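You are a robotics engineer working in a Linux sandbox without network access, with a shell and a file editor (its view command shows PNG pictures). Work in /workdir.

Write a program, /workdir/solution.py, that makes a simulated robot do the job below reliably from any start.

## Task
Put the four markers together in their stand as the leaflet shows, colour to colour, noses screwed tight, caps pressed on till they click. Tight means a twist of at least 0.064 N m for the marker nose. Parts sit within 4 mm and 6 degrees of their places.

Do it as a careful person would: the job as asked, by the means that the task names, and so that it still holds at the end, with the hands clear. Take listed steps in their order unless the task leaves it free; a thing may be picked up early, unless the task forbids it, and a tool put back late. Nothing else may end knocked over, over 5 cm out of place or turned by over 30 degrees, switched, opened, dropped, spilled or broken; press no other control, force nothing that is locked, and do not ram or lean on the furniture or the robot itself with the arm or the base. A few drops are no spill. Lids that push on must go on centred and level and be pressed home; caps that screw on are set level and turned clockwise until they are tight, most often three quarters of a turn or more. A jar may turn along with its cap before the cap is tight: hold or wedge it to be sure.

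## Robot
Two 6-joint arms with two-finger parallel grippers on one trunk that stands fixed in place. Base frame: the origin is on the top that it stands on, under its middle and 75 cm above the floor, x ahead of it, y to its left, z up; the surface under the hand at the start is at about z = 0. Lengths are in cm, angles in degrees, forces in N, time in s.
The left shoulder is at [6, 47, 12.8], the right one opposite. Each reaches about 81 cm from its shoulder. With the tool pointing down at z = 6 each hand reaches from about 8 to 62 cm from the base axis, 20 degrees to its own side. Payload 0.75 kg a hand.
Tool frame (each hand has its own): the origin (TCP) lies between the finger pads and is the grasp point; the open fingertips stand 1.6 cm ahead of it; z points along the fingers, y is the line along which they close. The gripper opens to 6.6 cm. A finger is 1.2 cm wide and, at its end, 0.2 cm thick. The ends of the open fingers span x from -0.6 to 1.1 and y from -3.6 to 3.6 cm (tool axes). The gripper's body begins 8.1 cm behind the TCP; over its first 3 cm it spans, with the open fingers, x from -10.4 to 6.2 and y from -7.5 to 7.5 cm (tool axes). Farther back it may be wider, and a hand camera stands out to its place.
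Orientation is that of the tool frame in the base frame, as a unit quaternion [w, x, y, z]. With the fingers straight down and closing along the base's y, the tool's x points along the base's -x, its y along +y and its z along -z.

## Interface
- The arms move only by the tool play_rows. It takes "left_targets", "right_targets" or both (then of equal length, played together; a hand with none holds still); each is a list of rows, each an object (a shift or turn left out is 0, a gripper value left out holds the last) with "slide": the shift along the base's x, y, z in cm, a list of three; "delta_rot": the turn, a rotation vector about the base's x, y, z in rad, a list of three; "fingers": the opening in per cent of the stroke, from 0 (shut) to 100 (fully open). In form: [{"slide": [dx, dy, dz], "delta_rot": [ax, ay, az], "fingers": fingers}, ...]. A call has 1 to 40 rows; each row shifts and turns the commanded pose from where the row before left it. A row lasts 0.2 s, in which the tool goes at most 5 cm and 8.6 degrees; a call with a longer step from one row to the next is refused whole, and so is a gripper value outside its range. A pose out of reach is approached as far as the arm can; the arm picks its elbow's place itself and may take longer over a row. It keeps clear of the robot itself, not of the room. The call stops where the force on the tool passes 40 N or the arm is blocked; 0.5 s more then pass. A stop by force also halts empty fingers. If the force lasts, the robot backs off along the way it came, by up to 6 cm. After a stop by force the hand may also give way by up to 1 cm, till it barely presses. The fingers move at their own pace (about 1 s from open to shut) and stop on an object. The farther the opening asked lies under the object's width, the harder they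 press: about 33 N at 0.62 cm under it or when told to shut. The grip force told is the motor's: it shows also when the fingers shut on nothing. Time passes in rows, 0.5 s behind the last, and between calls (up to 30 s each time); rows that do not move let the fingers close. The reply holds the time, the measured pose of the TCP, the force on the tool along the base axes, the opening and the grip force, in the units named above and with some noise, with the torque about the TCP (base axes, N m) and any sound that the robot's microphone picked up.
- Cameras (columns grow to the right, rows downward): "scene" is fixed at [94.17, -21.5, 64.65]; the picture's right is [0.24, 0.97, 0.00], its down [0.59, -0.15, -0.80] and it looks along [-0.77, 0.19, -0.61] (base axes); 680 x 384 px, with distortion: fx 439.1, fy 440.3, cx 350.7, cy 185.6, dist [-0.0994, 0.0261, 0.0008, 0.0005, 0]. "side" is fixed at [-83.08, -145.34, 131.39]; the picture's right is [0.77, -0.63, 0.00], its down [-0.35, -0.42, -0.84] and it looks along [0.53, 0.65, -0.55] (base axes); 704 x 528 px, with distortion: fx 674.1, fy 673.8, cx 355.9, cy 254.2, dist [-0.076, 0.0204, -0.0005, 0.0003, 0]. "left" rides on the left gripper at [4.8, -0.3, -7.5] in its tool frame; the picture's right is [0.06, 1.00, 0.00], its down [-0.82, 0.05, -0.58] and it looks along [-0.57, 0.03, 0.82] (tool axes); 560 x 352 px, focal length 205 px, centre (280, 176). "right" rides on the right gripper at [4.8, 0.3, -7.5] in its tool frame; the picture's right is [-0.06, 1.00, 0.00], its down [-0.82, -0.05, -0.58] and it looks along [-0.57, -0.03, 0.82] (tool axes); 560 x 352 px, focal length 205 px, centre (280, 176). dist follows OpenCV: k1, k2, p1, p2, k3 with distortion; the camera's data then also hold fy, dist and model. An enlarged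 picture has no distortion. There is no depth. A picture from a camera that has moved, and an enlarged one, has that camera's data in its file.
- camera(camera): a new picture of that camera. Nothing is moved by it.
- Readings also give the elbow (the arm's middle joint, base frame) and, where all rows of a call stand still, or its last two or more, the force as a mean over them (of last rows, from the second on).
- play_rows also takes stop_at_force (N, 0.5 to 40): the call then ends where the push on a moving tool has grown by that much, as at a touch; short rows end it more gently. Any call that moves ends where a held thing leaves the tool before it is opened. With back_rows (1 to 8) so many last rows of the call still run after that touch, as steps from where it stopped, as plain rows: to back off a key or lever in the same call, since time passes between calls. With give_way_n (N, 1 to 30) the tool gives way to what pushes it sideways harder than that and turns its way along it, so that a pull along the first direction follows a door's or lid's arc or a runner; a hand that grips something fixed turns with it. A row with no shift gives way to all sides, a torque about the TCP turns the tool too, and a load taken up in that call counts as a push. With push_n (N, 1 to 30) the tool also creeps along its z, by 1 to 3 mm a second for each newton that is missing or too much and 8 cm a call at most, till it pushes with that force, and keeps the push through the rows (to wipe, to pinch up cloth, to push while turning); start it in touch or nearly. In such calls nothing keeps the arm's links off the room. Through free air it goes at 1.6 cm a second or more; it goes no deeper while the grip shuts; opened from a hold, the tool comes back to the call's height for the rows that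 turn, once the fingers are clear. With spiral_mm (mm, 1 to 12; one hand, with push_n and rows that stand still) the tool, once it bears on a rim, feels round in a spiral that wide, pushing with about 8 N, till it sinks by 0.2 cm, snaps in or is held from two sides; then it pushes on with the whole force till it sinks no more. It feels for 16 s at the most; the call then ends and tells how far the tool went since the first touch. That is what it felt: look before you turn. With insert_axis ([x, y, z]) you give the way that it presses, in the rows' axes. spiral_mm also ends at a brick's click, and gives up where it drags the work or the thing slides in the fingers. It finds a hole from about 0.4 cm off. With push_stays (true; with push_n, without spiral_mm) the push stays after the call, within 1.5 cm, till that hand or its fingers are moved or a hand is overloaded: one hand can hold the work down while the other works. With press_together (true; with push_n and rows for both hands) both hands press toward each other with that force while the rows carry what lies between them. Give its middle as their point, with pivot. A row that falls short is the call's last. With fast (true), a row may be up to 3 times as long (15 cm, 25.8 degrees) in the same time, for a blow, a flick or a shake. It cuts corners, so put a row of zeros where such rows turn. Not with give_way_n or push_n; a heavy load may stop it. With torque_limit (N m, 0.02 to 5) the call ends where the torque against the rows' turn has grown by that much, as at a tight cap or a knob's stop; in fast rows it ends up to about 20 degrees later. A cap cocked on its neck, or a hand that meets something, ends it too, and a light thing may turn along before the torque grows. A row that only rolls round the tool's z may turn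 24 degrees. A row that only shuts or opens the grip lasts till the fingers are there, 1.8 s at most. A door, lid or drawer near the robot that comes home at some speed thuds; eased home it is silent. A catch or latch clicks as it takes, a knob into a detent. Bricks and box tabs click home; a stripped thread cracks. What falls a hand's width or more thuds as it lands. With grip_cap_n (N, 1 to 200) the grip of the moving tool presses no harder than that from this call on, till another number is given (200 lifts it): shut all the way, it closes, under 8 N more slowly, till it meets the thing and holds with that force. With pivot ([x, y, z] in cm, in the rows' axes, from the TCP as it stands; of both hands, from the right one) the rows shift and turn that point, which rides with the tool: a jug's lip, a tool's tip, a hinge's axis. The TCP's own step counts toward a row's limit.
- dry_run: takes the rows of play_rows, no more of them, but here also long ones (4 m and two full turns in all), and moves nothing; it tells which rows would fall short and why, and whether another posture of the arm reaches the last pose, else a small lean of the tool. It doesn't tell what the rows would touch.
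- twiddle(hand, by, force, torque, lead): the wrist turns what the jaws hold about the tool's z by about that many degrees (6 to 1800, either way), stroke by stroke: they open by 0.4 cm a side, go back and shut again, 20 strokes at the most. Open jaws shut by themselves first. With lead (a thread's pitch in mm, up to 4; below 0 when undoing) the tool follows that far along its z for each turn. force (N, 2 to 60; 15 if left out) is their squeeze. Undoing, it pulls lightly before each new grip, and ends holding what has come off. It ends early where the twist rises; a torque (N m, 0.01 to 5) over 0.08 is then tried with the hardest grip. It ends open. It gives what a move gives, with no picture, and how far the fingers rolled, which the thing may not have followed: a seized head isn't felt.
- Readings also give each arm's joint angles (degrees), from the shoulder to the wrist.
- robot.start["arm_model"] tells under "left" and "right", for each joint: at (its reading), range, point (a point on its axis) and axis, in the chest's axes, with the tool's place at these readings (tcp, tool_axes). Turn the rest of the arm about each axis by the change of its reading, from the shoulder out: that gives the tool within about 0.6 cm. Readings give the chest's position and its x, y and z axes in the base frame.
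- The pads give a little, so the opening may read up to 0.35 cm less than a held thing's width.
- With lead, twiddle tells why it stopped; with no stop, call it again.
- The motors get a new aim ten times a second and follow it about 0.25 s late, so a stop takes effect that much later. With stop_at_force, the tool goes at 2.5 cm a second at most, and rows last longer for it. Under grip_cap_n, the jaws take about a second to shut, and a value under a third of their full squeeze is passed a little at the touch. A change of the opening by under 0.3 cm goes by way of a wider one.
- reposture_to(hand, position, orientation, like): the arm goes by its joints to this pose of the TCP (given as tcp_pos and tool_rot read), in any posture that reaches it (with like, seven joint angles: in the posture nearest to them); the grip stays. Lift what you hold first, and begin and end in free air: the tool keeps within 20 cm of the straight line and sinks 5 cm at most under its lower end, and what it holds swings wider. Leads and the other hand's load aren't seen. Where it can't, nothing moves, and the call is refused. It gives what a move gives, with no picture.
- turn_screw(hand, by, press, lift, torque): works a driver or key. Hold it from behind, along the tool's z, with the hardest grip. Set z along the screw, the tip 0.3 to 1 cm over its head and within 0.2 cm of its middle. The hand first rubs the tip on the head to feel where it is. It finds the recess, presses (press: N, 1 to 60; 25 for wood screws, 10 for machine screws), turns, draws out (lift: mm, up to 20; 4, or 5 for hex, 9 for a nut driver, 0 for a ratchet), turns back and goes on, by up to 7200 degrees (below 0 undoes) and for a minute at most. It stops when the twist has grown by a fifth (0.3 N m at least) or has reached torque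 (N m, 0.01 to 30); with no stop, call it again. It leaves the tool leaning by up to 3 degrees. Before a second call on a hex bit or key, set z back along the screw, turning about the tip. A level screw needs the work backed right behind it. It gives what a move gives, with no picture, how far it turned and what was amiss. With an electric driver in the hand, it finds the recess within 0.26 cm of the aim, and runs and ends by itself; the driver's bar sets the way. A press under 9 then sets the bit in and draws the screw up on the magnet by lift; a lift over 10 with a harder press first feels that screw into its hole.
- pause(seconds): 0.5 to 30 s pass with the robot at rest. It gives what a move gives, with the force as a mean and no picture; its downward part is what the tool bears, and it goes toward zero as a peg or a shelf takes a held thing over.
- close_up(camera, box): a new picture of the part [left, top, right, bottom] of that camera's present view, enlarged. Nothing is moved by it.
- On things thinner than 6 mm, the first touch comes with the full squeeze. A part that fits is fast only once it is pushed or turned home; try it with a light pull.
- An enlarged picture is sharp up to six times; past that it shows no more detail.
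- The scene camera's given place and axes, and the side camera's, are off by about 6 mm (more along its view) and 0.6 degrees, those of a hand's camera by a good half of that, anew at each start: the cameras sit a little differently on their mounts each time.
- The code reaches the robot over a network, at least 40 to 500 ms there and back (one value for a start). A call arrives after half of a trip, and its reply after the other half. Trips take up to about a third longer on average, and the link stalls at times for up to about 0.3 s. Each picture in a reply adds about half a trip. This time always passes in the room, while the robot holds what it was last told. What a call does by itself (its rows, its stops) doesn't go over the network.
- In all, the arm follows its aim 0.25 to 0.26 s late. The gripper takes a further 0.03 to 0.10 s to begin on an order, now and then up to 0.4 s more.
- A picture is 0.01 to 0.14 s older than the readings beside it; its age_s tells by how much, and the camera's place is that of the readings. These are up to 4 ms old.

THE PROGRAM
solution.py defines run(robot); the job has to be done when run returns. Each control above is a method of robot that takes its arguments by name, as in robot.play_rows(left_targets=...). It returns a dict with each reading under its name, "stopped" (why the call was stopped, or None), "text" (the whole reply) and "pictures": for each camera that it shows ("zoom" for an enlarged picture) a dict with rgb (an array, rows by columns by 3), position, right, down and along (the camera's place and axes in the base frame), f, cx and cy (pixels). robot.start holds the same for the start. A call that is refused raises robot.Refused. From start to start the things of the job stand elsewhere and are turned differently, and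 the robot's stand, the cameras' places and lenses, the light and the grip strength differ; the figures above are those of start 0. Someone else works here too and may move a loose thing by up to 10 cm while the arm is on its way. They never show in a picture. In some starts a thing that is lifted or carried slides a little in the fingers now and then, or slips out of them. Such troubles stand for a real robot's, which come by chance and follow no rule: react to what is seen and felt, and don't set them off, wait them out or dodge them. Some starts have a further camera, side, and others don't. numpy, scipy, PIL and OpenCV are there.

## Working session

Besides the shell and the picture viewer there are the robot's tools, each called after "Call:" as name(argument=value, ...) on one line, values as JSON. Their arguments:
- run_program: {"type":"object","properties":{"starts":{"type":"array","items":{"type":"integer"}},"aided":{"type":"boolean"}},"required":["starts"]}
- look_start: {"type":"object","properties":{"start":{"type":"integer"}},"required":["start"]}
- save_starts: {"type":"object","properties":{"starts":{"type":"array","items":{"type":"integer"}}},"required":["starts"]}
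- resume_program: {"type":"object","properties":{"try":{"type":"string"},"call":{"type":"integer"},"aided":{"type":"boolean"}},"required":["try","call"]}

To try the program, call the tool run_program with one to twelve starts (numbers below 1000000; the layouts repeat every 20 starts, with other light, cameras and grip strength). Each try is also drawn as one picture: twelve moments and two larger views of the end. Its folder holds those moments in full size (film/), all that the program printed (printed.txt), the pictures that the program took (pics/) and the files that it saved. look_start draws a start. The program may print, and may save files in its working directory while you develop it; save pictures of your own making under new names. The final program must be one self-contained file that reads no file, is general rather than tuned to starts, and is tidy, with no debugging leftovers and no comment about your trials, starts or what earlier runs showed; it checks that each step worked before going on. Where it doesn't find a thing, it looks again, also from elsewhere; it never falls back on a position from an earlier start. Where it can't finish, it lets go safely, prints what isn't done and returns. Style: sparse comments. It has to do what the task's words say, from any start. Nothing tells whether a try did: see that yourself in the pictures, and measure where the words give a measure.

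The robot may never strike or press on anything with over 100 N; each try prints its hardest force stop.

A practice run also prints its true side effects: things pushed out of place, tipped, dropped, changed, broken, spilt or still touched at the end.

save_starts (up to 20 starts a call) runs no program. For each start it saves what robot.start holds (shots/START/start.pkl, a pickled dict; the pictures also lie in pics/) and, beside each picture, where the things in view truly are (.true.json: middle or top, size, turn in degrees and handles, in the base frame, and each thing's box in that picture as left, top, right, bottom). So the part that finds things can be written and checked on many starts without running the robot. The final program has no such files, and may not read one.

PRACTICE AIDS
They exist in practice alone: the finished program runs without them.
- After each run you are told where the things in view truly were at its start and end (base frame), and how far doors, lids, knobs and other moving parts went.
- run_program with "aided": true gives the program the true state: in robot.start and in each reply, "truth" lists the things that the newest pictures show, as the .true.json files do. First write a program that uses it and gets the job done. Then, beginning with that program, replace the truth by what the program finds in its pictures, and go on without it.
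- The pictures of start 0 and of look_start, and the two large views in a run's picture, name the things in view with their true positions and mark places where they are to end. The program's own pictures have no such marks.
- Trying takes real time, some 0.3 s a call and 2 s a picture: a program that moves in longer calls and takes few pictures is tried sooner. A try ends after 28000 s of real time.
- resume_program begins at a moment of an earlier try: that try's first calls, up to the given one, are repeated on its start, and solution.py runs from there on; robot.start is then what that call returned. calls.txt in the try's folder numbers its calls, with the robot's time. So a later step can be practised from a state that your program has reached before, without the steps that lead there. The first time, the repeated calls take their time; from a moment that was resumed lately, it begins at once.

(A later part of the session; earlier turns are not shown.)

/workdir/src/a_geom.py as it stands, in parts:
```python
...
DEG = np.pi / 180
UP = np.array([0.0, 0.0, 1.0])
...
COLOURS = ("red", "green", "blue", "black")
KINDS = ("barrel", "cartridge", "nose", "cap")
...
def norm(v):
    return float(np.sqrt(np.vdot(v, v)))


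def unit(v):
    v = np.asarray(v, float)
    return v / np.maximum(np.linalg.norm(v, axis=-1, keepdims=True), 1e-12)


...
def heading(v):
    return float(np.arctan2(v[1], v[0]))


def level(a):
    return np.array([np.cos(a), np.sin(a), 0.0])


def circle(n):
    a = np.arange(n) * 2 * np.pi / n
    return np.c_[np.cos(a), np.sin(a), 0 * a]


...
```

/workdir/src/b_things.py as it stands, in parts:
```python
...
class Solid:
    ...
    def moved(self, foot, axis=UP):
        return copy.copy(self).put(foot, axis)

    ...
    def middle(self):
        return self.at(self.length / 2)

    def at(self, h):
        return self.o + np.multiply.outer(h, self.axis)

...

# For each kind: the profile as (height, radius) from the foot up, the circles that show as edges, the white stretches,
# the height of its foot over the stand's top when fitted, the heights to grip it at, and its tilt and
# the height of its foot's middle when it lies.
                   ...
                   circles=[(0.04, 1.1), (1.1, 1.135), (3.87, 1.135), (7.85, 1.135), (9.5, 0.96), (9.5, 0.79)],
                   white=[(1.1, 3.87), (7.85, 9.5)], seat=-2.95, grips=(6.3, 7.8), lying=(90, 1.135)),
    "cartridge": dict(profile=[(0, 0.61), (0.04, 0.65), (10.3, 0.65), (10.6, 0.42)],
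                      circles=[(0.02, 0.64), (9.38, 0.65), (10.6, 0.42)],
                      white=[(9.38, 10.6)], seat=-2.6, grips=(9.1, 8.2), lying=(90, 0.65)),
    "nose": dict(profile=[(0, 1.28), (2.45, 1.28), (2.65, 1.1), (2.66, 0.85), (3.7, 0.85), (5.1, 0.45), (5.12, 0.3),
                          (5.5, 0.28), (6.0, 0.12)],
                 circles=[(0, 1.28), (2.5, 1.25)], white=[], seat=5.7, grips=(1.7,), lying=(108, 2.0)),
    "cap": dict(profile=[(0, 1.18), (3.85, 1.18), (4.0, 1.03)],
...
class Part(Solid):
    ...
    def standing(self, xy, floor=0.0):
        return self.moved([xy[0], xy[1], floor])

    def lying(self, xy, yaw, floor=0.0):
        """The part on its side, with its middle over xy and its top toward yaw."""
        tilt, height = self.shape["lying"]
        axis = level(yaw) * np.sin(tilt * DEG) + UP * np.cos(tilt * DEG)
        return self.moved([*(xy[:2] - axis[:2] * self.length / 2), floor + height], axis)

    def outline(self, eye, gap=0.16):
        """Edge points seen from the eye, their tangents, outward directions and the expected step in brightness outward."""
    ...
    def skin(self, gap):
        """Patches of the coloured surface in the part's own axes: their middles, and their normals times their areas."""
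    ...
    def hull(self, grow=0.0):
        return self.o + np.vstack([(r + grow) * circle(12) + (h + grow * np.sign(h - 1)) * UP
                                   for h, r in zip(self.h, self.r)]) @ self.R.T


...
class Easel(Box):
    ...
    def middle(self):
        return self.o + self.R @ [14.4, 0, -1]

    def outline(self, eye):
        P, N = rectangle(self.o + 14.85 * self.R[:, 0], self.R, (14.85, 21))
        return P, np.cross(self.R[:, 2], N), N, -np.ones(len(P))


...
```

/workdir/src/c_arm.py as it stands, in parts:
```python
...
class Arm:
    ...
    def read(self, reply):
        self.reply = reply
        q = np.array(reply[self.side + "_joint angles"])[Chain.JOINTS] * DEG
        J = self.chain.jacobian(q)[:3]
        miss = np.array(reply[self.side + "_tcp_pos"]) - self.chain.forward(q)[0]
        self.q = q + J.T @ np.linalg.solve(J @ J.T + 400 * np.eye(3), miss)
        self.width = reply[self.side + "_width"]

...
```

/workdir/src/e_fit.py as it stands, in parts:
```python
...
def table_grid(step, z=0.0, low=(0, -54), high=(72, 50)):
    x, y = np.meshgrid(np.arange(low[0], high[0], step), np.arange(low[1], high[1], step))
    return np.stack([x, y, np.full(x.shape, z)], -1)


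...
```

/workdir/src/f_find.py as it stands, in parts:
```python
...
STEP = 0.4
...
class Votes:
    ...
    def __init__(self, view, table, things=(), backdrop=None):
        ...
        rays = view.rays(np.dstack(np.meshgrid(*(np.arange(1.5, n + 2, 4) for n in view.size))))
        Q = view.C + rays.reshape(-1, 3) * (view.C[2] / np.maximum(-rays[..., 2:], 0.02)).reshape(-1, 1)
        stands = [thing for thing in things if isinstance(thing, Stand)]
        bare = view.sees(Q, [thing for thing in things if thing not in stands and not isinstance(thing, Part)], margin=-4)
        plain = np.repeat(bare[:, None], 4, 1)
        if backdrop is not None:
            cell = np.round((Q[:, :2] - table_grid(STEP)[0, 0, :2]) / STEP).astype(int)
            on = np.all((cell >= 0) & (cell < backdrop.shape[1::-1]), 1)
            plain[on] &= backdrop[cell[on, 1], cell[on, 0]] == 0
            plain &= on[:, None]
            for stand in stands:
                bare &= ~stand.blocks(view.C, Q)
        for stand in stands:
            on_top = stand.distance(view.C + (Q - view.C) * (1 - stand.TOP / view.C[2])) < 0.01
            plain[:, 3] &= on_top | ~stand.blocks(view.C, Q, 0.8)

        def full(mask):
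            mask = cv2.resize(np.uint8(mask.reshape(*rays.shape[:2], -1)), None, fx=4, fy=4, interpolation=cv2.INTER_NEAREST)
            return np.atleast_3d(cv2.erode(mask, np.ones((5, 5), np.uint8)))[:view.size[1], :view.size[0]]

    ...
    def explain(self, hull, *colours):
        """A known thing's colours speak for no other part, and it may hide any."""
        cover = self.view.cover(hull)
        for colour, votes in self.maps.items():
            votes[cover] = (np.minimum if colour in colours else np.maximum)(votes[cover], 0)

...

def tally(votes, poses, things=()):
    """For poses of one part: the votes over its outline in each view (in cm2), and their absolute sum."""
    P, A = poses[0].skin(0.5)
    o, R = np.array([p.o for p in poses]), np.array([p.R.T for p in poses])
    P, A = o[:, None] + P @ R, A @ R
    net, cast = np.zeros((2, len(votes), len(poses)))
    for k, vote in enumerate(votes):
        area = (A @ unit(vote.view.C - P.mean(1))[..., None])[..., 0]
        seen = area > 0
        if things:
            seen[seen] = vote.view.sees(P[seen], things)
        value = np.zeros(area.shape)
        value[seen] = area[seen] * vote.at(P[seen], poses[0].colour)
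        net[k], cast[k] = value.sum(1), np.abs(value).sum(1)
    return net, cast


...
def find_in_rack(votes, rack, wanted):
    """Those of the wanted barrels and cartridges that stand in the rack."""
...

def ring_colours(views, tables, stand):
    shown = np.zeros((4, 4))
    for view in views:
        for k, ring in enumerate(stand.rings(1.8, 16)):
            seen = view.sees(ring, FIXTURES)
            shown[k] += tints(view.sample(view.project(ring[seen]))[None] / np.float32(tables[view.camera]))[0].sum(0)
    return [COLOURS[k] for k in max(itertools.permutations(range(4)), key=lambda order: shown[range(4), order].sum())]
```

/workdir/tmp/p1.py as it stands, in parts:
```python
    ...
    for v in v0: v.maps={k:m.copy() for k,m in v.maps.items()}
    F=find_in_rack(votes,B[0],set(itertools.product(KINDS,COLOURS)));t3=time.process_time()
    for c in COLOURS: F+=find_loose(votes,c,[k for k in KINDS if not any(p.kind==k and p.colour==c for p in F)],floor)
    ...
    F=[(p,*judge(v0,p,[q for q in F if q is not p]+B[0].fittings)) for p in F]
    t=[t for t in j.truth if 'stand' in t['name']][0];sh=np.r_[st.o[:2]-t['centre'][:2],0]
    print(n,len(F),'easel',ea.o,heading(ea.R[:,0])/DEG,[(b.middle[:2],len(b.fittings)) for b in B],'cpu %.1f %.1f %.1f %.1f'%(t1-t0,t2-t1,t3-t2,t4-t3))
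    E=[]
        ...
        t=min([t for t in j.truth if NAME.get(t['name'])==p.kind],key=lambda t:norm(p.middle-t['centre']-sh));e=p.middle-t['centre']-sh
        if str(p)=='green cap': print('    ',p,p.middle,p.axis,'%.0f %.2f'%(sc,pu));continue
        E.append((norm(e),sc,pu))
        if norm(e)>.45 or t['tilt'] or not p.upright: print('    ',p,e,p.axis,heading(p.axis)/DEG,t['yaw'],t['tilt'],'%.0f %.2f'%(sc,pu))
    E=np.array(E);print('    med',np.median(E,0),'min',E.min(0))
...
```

View /workdir/tmp/m.png

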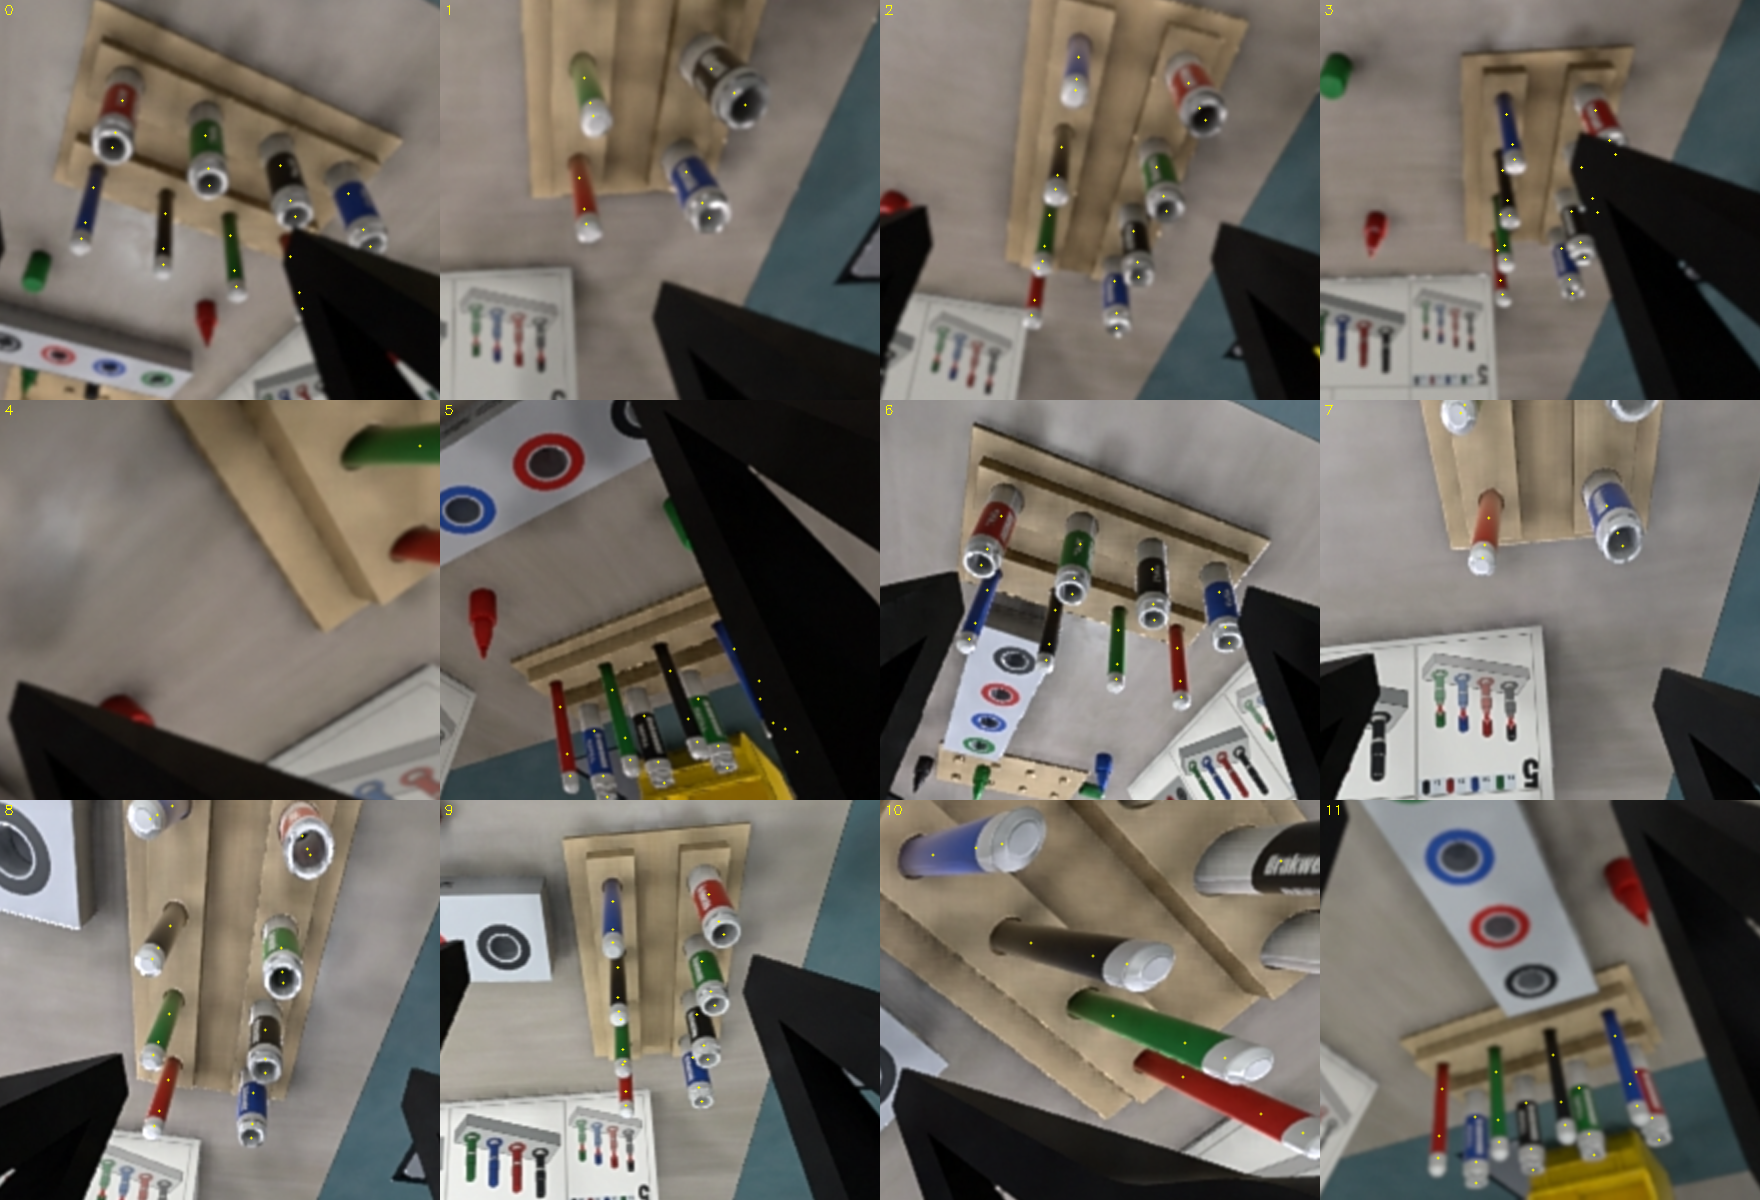

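```bash
cd /workdir && python3 - <<'E'
s=open('src/f_find.py').read()
a=s.index('def tally(');b=s.index('def ring_colours')
s=s[:a]+'''def tally(votes, poses):
    """For poses of one part: the votes for and against it in each view, in cm2 of its outline."""
    P, A = poses[0].skin(0.5)
    o, R = np.array([p.o for p in poses]), np.array([p.R.T for p in poses])
    P, A = o[:, None] + P @ R, A @ R
    pro, contra = np.zeros((2, len(votes), len(poses)))
    for k, vote in enumerate(votes):
        value = np.maximum((A @ unit(vote.view.C - P.mean(1))[..., None])[..., 0], 0)
        value[value > 0] *= vote.at(P[value > 0], poses[0].colour)
        pro[k], contra[k] = np.maximum(value, 0).sum(1), np.maximum(-value, 0).sum(1)
    return pro, contra * poses[0].shape["plain"]


def judge(votes, part):
    """Support for the part's pose, counting its best view by half, and the share of the votes that agree."""
    pro, contra = tally(votes, [part])
    return (pro - contra).sum() - 0.5 * (pro - contra).max(initial=0), pro.sum() / max((pro + contra).sum(), 1e-6)


def likeliest(votes, poses):
    pro, contra = tally(votes, poses)
    return int((pro - contra).sum(0).argmax())


def place_part(votes, part, spot, floor, yaws=None):
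    """The best of the part's resting poses about the spot: standing, or lying toward about one of the yaws."""
    def pose(x, y, yaw):
        xy = np.array([x, y])
        return part.standing(xy, floor(xy)) if yaws is None else part.lying(xy, yaw, floor(xy))

    def best(options):
        return options[likeliest(votes, [pose(*option) for option in options])]

    votes = [vote for vote in votes if np.abs(vote.at(spot + 2 * circle(6), part.colour)).max() > 0]
    x = np.r_[spot[:2], 0]
    if yaws is not None:
        x = best([np.r_[spot[:2] + t * part.length * level(yaw)[:2], yaw] for yaw in yaws for t in (0, -0.25, 0.25)])
    for step in (0.5, 0.5, 0.25, 0.25, 0.12, 0.06):
        turns = [0] if yaws is None else np.array([0, -2, 2]) * step / part.length
        x = best([x + d for d in itertools.product((0, -step, step), (0, -step, step), turns)])
    return pose(*x)


def peaks(votes, colour, z, count):
    grid = table_grid(STEP, z)
    total = cv2.GaussianBlur(sum(np.maximum(vote.at(grid, colour), -0.5) for vote in votes), (0, 0), 0.8)
    tops = (total >= cv2.dilate(total, np.ones((9, 9), np.uint8))) & (total > 0.6)
    return list(grid[tops][np.argsort(-total[tops])[:count]])


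def accept(votes, options, least=3.0):
    """The best supported of the poses, one for each kind of part; what they explain counts for no other."""
    found = []
    while options:
        (score, share), part = max(((judge(votes, part), part) for part in options), key=lambda option: option[0])
        if score < least:
            break
        options.remove(part)
        if share > 0.62:
            found.append(part)
            options = [other for other in options if other.kind != part.kind]
            for vote in votes:
                vote.explain(part.hull(0.3), part.colour)
    return found


def find_parts(votes, colour, kinds, floor, slots=()):
    """Parts of these kinds and this colour, standing or lying about, as far as the votes show them."""
    tall = [Part(kind, colour) for kind in kinds if kind in KINDS[:2]]
    spots = [slot + 5.5 * UP for slot in slots] + peaks(votes, colour, 6, 2) if tall else []
    spots = sorted(spots, key=lambda spot: -sum(max(vote.at(spot, colour), 0) for vote in votes))[:5]
    found = accept(votes, [place_part(votes, part, spot, floor) for part in tall for spot in spots])
    rest = [Part(kind, colour) for kind in kinds if kind not in [part.kind for part in found]]
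    options = []
    for part, spot in itertools.product(rest, peaks(votes, colour, 1.5, len(rest) + 2) if rest else []):
        options.append(place_part(votes, part, spot, floor, np.arange(0, 360, 20) * DEG))
        if part.kind in KINDS[2:]:
            options.append(place_part(votes, part, spot, floor))
    return found + accept(votes, options)


'''+s[b:]
s=s.replace('''            plain[on] &= backdrop[cell[on, 1], cell[on, 0]] == 0
            plain &= on[:, None]
''','''            plain[on] &= backdrop[cell[on, 1], cell[on, 0]] == 0
            plain &= on[:, None]
            bare &= on
''')
open('src/f_find.py','w').write(s)
s=open('src/b_things.py').read()
s=s.replace("white=[(1.1, 3.87), (7.85, 9.5)],","white=[(1.1, 3.87), (7.85, 9.5)], plain=0.25,").replace("white=[(9.38, 10.6)],","white=[(9.38, 10.6)], plain=0.5,").replace("white=[], seat","white=[], plain=0.8, seat")
s=s.replace("the white stretches,\n# the height","the white stretches,\n# how plain its colour is, the height")
open('src/b_things.py','w').write(s)
s=open('tmp/p1.py').read()
a=s.index('    F=find_in_rack');b=s.index("    t=[t for t in j.truth if 'stand'")
s=s[:a]+'''    t3=time.process_time();F=[]
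    for c in COLOURS: F+=find_parts(votes,c,KINDS,floor,B[0].slots.reshape(-1,3))
    t4=time.process_time();print(*[''.join(p.colour[2] for p in sorted(F,key=lambda p:p.o[0]) if p.kind==k) for k in KINDS[:2]],end=' ')
    F=[(p,*judge(v0,p)) for p in F]
'''+s[b:]
s=s.replace("if norm(e)>.45 or t['tilt'] or not p.upright:","if norm(e)>.6 or bool(t['tilt'])==p.upright or sc<8 or pu<.7:").replace("if str(p)=='green cap': print('    ',p,p.middle,p.axis,'%.0f %.2f'%(sc,pu));continue","if str(p)=='green cap': continue")
s=s.replace(",'easel',ea.o,heading(ea.R[:,0])/DEG,[(b.middle[:2],len(b.fittings)) for b in B]","")
open('tmp/p1.py','w').write(s)
E
cd tmp && timeout 500 python3 p1.py
```

```text
daeu uead 100 15 cpu 3.1 2.7 3.0 7.9
     green cartridge [ -1.86 -41.79   0.  ] [0. 0. 1.] 0.0 -90.0 0 22 0.80
     green barrel [ 0.63 -6.79 -0.05] [0. 0. 1.] 0.0 -90.0 0 6 0.65
     black barrel [-0.02  0.1  -0.05] [0. 0. 1.] 0.0 -90.0 0 8 0.75
     black cartridge [0.08 0.12 0.  ] [0. 0. 1.] 0.0 -90.0 0 4 0.63
    med [ 0.1  24.14  0.82] min [0.01 4.24 0.63]
deau uaed 101 16 cpu 3.4 3.4 3.2 9.0
    med [ 0.13 22.52  0.83] min [ 0.03 12.01  0.75]
deau uaed 103 16 cpu 4.0 4.1 2.8 7.4
     red barrel [-0.32  0.07 -0.05] [0. 0. 1.] 0.0 -90.0 0 7 0.86
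     green cartridge [-0.09  0.24  0.  ] [0. 0. 1.] 0.0 -90.0 0 9 0.66
     green barrel [-0.14  0.44 -0.05] [0. 0. 1.] 0.0 -90.0 0 3 0.71
     green nose [0.34 0.63 0.  ] [0. 0. 1.] 0.0 -82.0 0 23 0.82
    med [ 0.33 15.53  0.84] min [0.2  3.3  0.66]
edau uda 104 15 cpu 3.1 3.0 3.4 7.8
     red cartridge [  2.42 -48.35   0.  ] [0. 0. 1.] 0.0 -89.0 0 22 0.79
     green barrel [ -0.04 -39.68  -0.85] [0. 0. 1.] 0.0 -89.0 0 8 0.74
     blue barrel [ 0.06  0.02 -0.05] [0. 0. 1.] 0.0 -89.0 0 8 0.77
     black barrel [-0.   -0.04 -0.05] [0. 0. 1.] 0.0 -89.0 0 3 0.67
    med [ 0.11 25.43  0.82] min [0.04 2.83 0.67]
daeu uaed 106 14 cpu 4.2 3.3 3.2 7.7
     red barrel [ -7.11 -31.91  -0.85] [0. 0. 1.] 0.0 -90.0 0 17 0.87
     green cartridge [  1.55 -21.44  -0.8 ] [0. 0. 1.] 0.0 -90.0 0 30 0.75
     green barrel [ 0.65 -6.85 -0.05] [0. 0. 1.] 0.0 -90.0 0 6 0.66
     black barrel [ 0.1   0.05 -0.05] [0. 0. 1.] 0.0 -90.0 0 6 0.75
     black cartridge [0.04 0.24 0.  ] [0. 0. 1.] 0.0 -90.0 0 4 0.65
    med [ 0.13 23.33  0.85] min [0.04 4.38 0.65]
deau uaed 108 15 cpu 3.3 3.6 3.1 7.6
     green cartridge [  1.21 -37.78   0.  ] [0. 0. 1.] 0.0 -90.0 0 31 0.80
     green barrel [ 0.54 -0.27 -0.05] [0. 0. 1.] 0.0 -90.0 0 4 0.68
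     blue barrel [ 0.48 -0.5  -0.05] [0. 0. 1.] 0.0 -90.0 0 11 0.77
     black barrel [ 0.35 -0.35 -0.05] [0. 0. 1.] 0.0 -90.0 0 6 0.71
    med [ 0.51 24.4   0.84] min [0.26 4.44 0.68]
deau uaed 110 16 cpu 3.3 3.6 3.5 7.6
     green cartridge [0.17 0.07 0.  ] [0. 0. 1.] 0.0 -90.0 0 10 0.67
     green barrel [ 0.05  0.41 -0.05] [0. 0. 1.] 0.0 -90.0 0 3 0.66
     blue barrel [ 0.3   0.35 -0.05] [0. 0. 1.] 0.0 -90.0 0 7 0.73
     black barrel [ 0.11  0.1  -0.05] [0. 0. 1.] 0.0 -90.0 0 4 0.66
    med [ 0.13 32.01  0.84] min [0.02 3.31 0.66]
daeu uead 112 15 cpu 3.6 3.7 3.6 9.6
     green cartridge [ -2.25 -44.25   0.  ] [0. 0. 1.] 0.0 -90.0 0 22 0.83
     green barrel [ 0.67 -6.58 -0.05] [0. 0. 1.] 0.0 -90.0 0 9 0.69
    med [ 0.12 21.32  0.83] min [0.03 8.12 0.69]
deau uaed 114 16 cpu 3.9 3.6 4.2 6.6
     green cartridge [0.12 0.12 0.  ] [0. 0. 1.] 0.0 -90.0 0 10 0.69
     green barrel [ 0.07  0.09 -0.05] [0. 0. 1.] 0.0 -90.0 0 4 0.73
     black barrel [-0.01 -0.03 -0.05] [0. 0. 1.] 0.0 -90.0 0 4 0.74
    med [ 0.12 16.33  0.86] min [0.03 3.86 0.69]
duea aued 117 15 cpu 2.5 2.7 3.2 8.5
     green cartridge [0.16 0.1  0.  ] [0. 0. 1.] 0.0 -90.0 0 12 0.69
     green barrel [ 0.1   0.2  -0.05] [0. 0. 1.] 0.0 -90.0 0 5 0.70
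     blue cartridge [ -2.58 -36.52   0.  ] [0. 0. 1.] 0.0 -90.0 0 25 0.76
     blue barrel [ 0.35 -7.53 -0.05] [0. 0. 1.] 0.0 -90.0 0 11 0.70
     black barrel [ 0.1   0.17 -0.05] [0. 0. 1.] 0.0 -90.0 0 8 0.74
    med [ 0.18 24.7   0.84] min [0.05 5.19 0.69]
aeud duae 118 15 cpu 3.7 3.7 4.2 9.5
     red cartridge [ -0.07 -36.88   0.  ] [0. 0. 1.] 0.0 -90.0 0 28 0.87
     red barrel [ 0.42 -6.54 -0.05] [0. 0. 1.] 0.0 -90.0 0 13 0.76
     green cartridge [ -1.93 -32.22  -0.8 ] [0. 0. 1.] 0.0 -90.0 0 26 0.83
     green barrel [ 0.62 -6.35 -0.05] [0. 0. 1.] 0.0 -90.0 0 5 0.65
     black barrel [ 0.19  0.29 -0.05] [0. 0. 1.] 0.0 -90.0 0 5 0.71
    med [ 0.19 26.18  0.86] min [0.03 4.75 0.65]
deau uaed 119 16 cpu 3.6 3.5 3.1 5.9
     green barrel [ 0.24  0.17 -0.05] [0. 0. 1.] 0.0 -91.0 0 5 0.70
     black barrel [ 0.26  0.18 -0.05] [0. 0. 1.] 0.0 -91.0 0 6 0.74
    med [ 0.28 27.2   0.87] min [0.08 5.04 0.7 ]
```

```bash
cd /workdir && python3 - <<'E'
s=open('src/f_find.py').read()
a=s.index('def accept(');b=s.index('def ring_colours')
s=s[:a]+'''def find_in_rack(votes, rack):
    """The barrels and cartridges that stand in the rack, each kind in a row of its own."""
    shifts = np.array(list(itertools.product(np.arange(-0.9, 1, 0.3), np.arange(-0.6, 0.7, 0.3), [0]))) @ rack.R.T
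    orders = np.array(list(itertools.permutations(range(4))))
    best = -np.inf, []
    for kinds in itertools.permutations(KINDS[:2]):
        scores = np.zeros((2, 4, 4, len(shifts)))
        for row, slot, colour in np.ndindex(2, 4, 4):
            part = Part(kinds[row], COLOURS[colour])
            pro, contra = tally(votes, [part.moved(rack.slots[row, slot] + shift) for shift in shifts])
            scores[row, slot, colour] = (pro - 0.5 * contra).sum(0)
        totals = np.maximum(scores, 0)[:, range(4), orders].sum(2)
        k = totals.max(1).sum(0).argmax()
        parts = [Part(kinds[row], COLOURS[colour], rack.slots[row, slot] + shifts[k])
                 for row in range(2) for slot, colour in enumerate(orders[totals[row, :, k].argmax()])]
        best = max(best, (totals.max(1).sum(0)[k], parts), key=lambda option: option[0])
    return [part for part in best[1] if judge(votes, part)[1] > 0.45]


def find_loose(votes, colour, kinds, floor):
    """Parts of these kinds and this colour, standing or lying about, as far as the votes show them."""
    options, found = [], []
    for kind, spot in itertools.product(kinds, peaks(votes, colour, 1.5, len(kinds) + 2)):
        for yaws in (None, np.arange(0, 360, 20) * DEG):
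            options.append(place_part(votes, Part(kind, colour), spot, floor, yaws))
    for kind in set(kinds) & set(KINDS[:2]):
        options += [place_part(votes, Part(kind, colour), spot, floor) for spot in peaks(votes, colour, 6, 3)]
    while options:
        ranked = [(*judge(votes, part), part) for part in options]
        ranked = [(score * (0.5 if part.kind in KINDS[:2] else 1), part) for score, share, part in ranked if score > 3 and share > 0.62]
        if not ranked:
            break
        part = max(ranked, key=lambda option: option[0])[1]
        found.append(part)
        options = [other for other in options if other.kind != part.kind]
        for vote in votes:
            vote.explain(part.hull(0.3), colour)
    return found


'''+s[b:]
open('src/f_find.py','w').write(s)
s=open('tmp/p1.py').read()
s=s.replace('''    t3=time.process_time();F=[]
    for c in COLOURS: F+=find_parts(votes,c,KINDS,floor,B[0].slots.reshape(-1,3))
''','''    F=find_in_rack(votes,B[0]);t3=time.process_time()
    for v,p in itertools.product(votes,F): v.explain(p.hull(.4),p.colour)
    for c in COLOURS: F+=find_loose(votes,c,[k for k in KINDS if not any(p.kind==k and p.colour==c for p in F)],floor)
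''').replace("or sc<8 or pu<.7","or (sc<12 and p.length<7) or pu<.62")
open('tmp/p1.py','w').write(s)
E
cd tmp && timeout 500 python3 p1.py
```

```text
deau uaed 100 16 cpu 3.4 3.4 5.0 4.8
     green barrel [-0.12  0.06 -0.05] [0. 0. 1.] 0.0 -90.0 0 1 0.60
    med [ 0.14 23.47  0.82] min [0.01 1.4  0.6 ]
deau uaed 101 16 cpu 3.0 2.8 5.0 4.3
    med [ 0.19 22.52  0.83] min [ 0.03 11.57  0.74]
deau uaed 103 16 cpu 3.3 2.7 4.4 5.4
     green nose [0.34 0.63 0.  ] [0. 0. 1.] 0.0 -82.0 0 23 0.82
    med [ 0.29 14.93  0.83] min [0.26 3.   0.66]
deau uaed 104 16 cpu 3.1 3.0 4.7 5.3
     green cartridge [-0.04 -0.17  0.  ] [0. 0. 1.] 0.0 -89.0 0 1 0.56
     green barrel [ 0.06 -0.07 -0.05] [0. 0. 1.] 0.0 -89.0 0 -0 0.53
    med [ 0.1  10.75  0.8 ] min [ 0.06 -0.14  0.53]
deau uaed 106 16 cpu 3.3 3.1 5.2 4.8
     black cartridge [ 0.15 -0.07  0.  ] [0. 0. 1.] 0.0 -90.0 0 3 0.61
    med [ 0.17 13.97  0.81] min [0.06 3.09 0.61]
deau uaed 108 16 cpu 3.4 2.7 4.0 3.9
    med [ 0.52 20.72  0.83] min [0.26 4.16 0.66]
deau uaed 110 16 cpu 2.3 2.3 3.6 3.6
    med [ 0.08 29.13  0.82] min [0.02 2.95 0.65]
deau uaed 112 16 cpu 2.2 2.4 3.6 3.9
    med [ 0.2  18.48  0.82] min [0.03 3.05 0.68]
deau uaed 114 16 cpu 2.4 2.3 4.8 5.1
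    med [ 0.18 14.76  0.84] min [0.03 3.52 0.68]
deau uaed 117 16 cpu 3.6 3.1 5.3 4.4
    med [ 0.1  23.63  0.84] min [0.03 5.06 0.68]
deau uaed 118 16 cpu 2.5 2.9 4.2 3.4
     green barrel [ 0.12  0.26 -0.05] [0. 0. 1.] 0.0 -90.0 0 2 0.60
    med [ 0.28 23.33  0.85] min [0.01 2.12 0.6 ]
deau uaed 119 16 cpu 2.8 2.5 4.5 5.1
    med [ 0.32 27.2   0.87] min [0.08 4.63 0.69]
```

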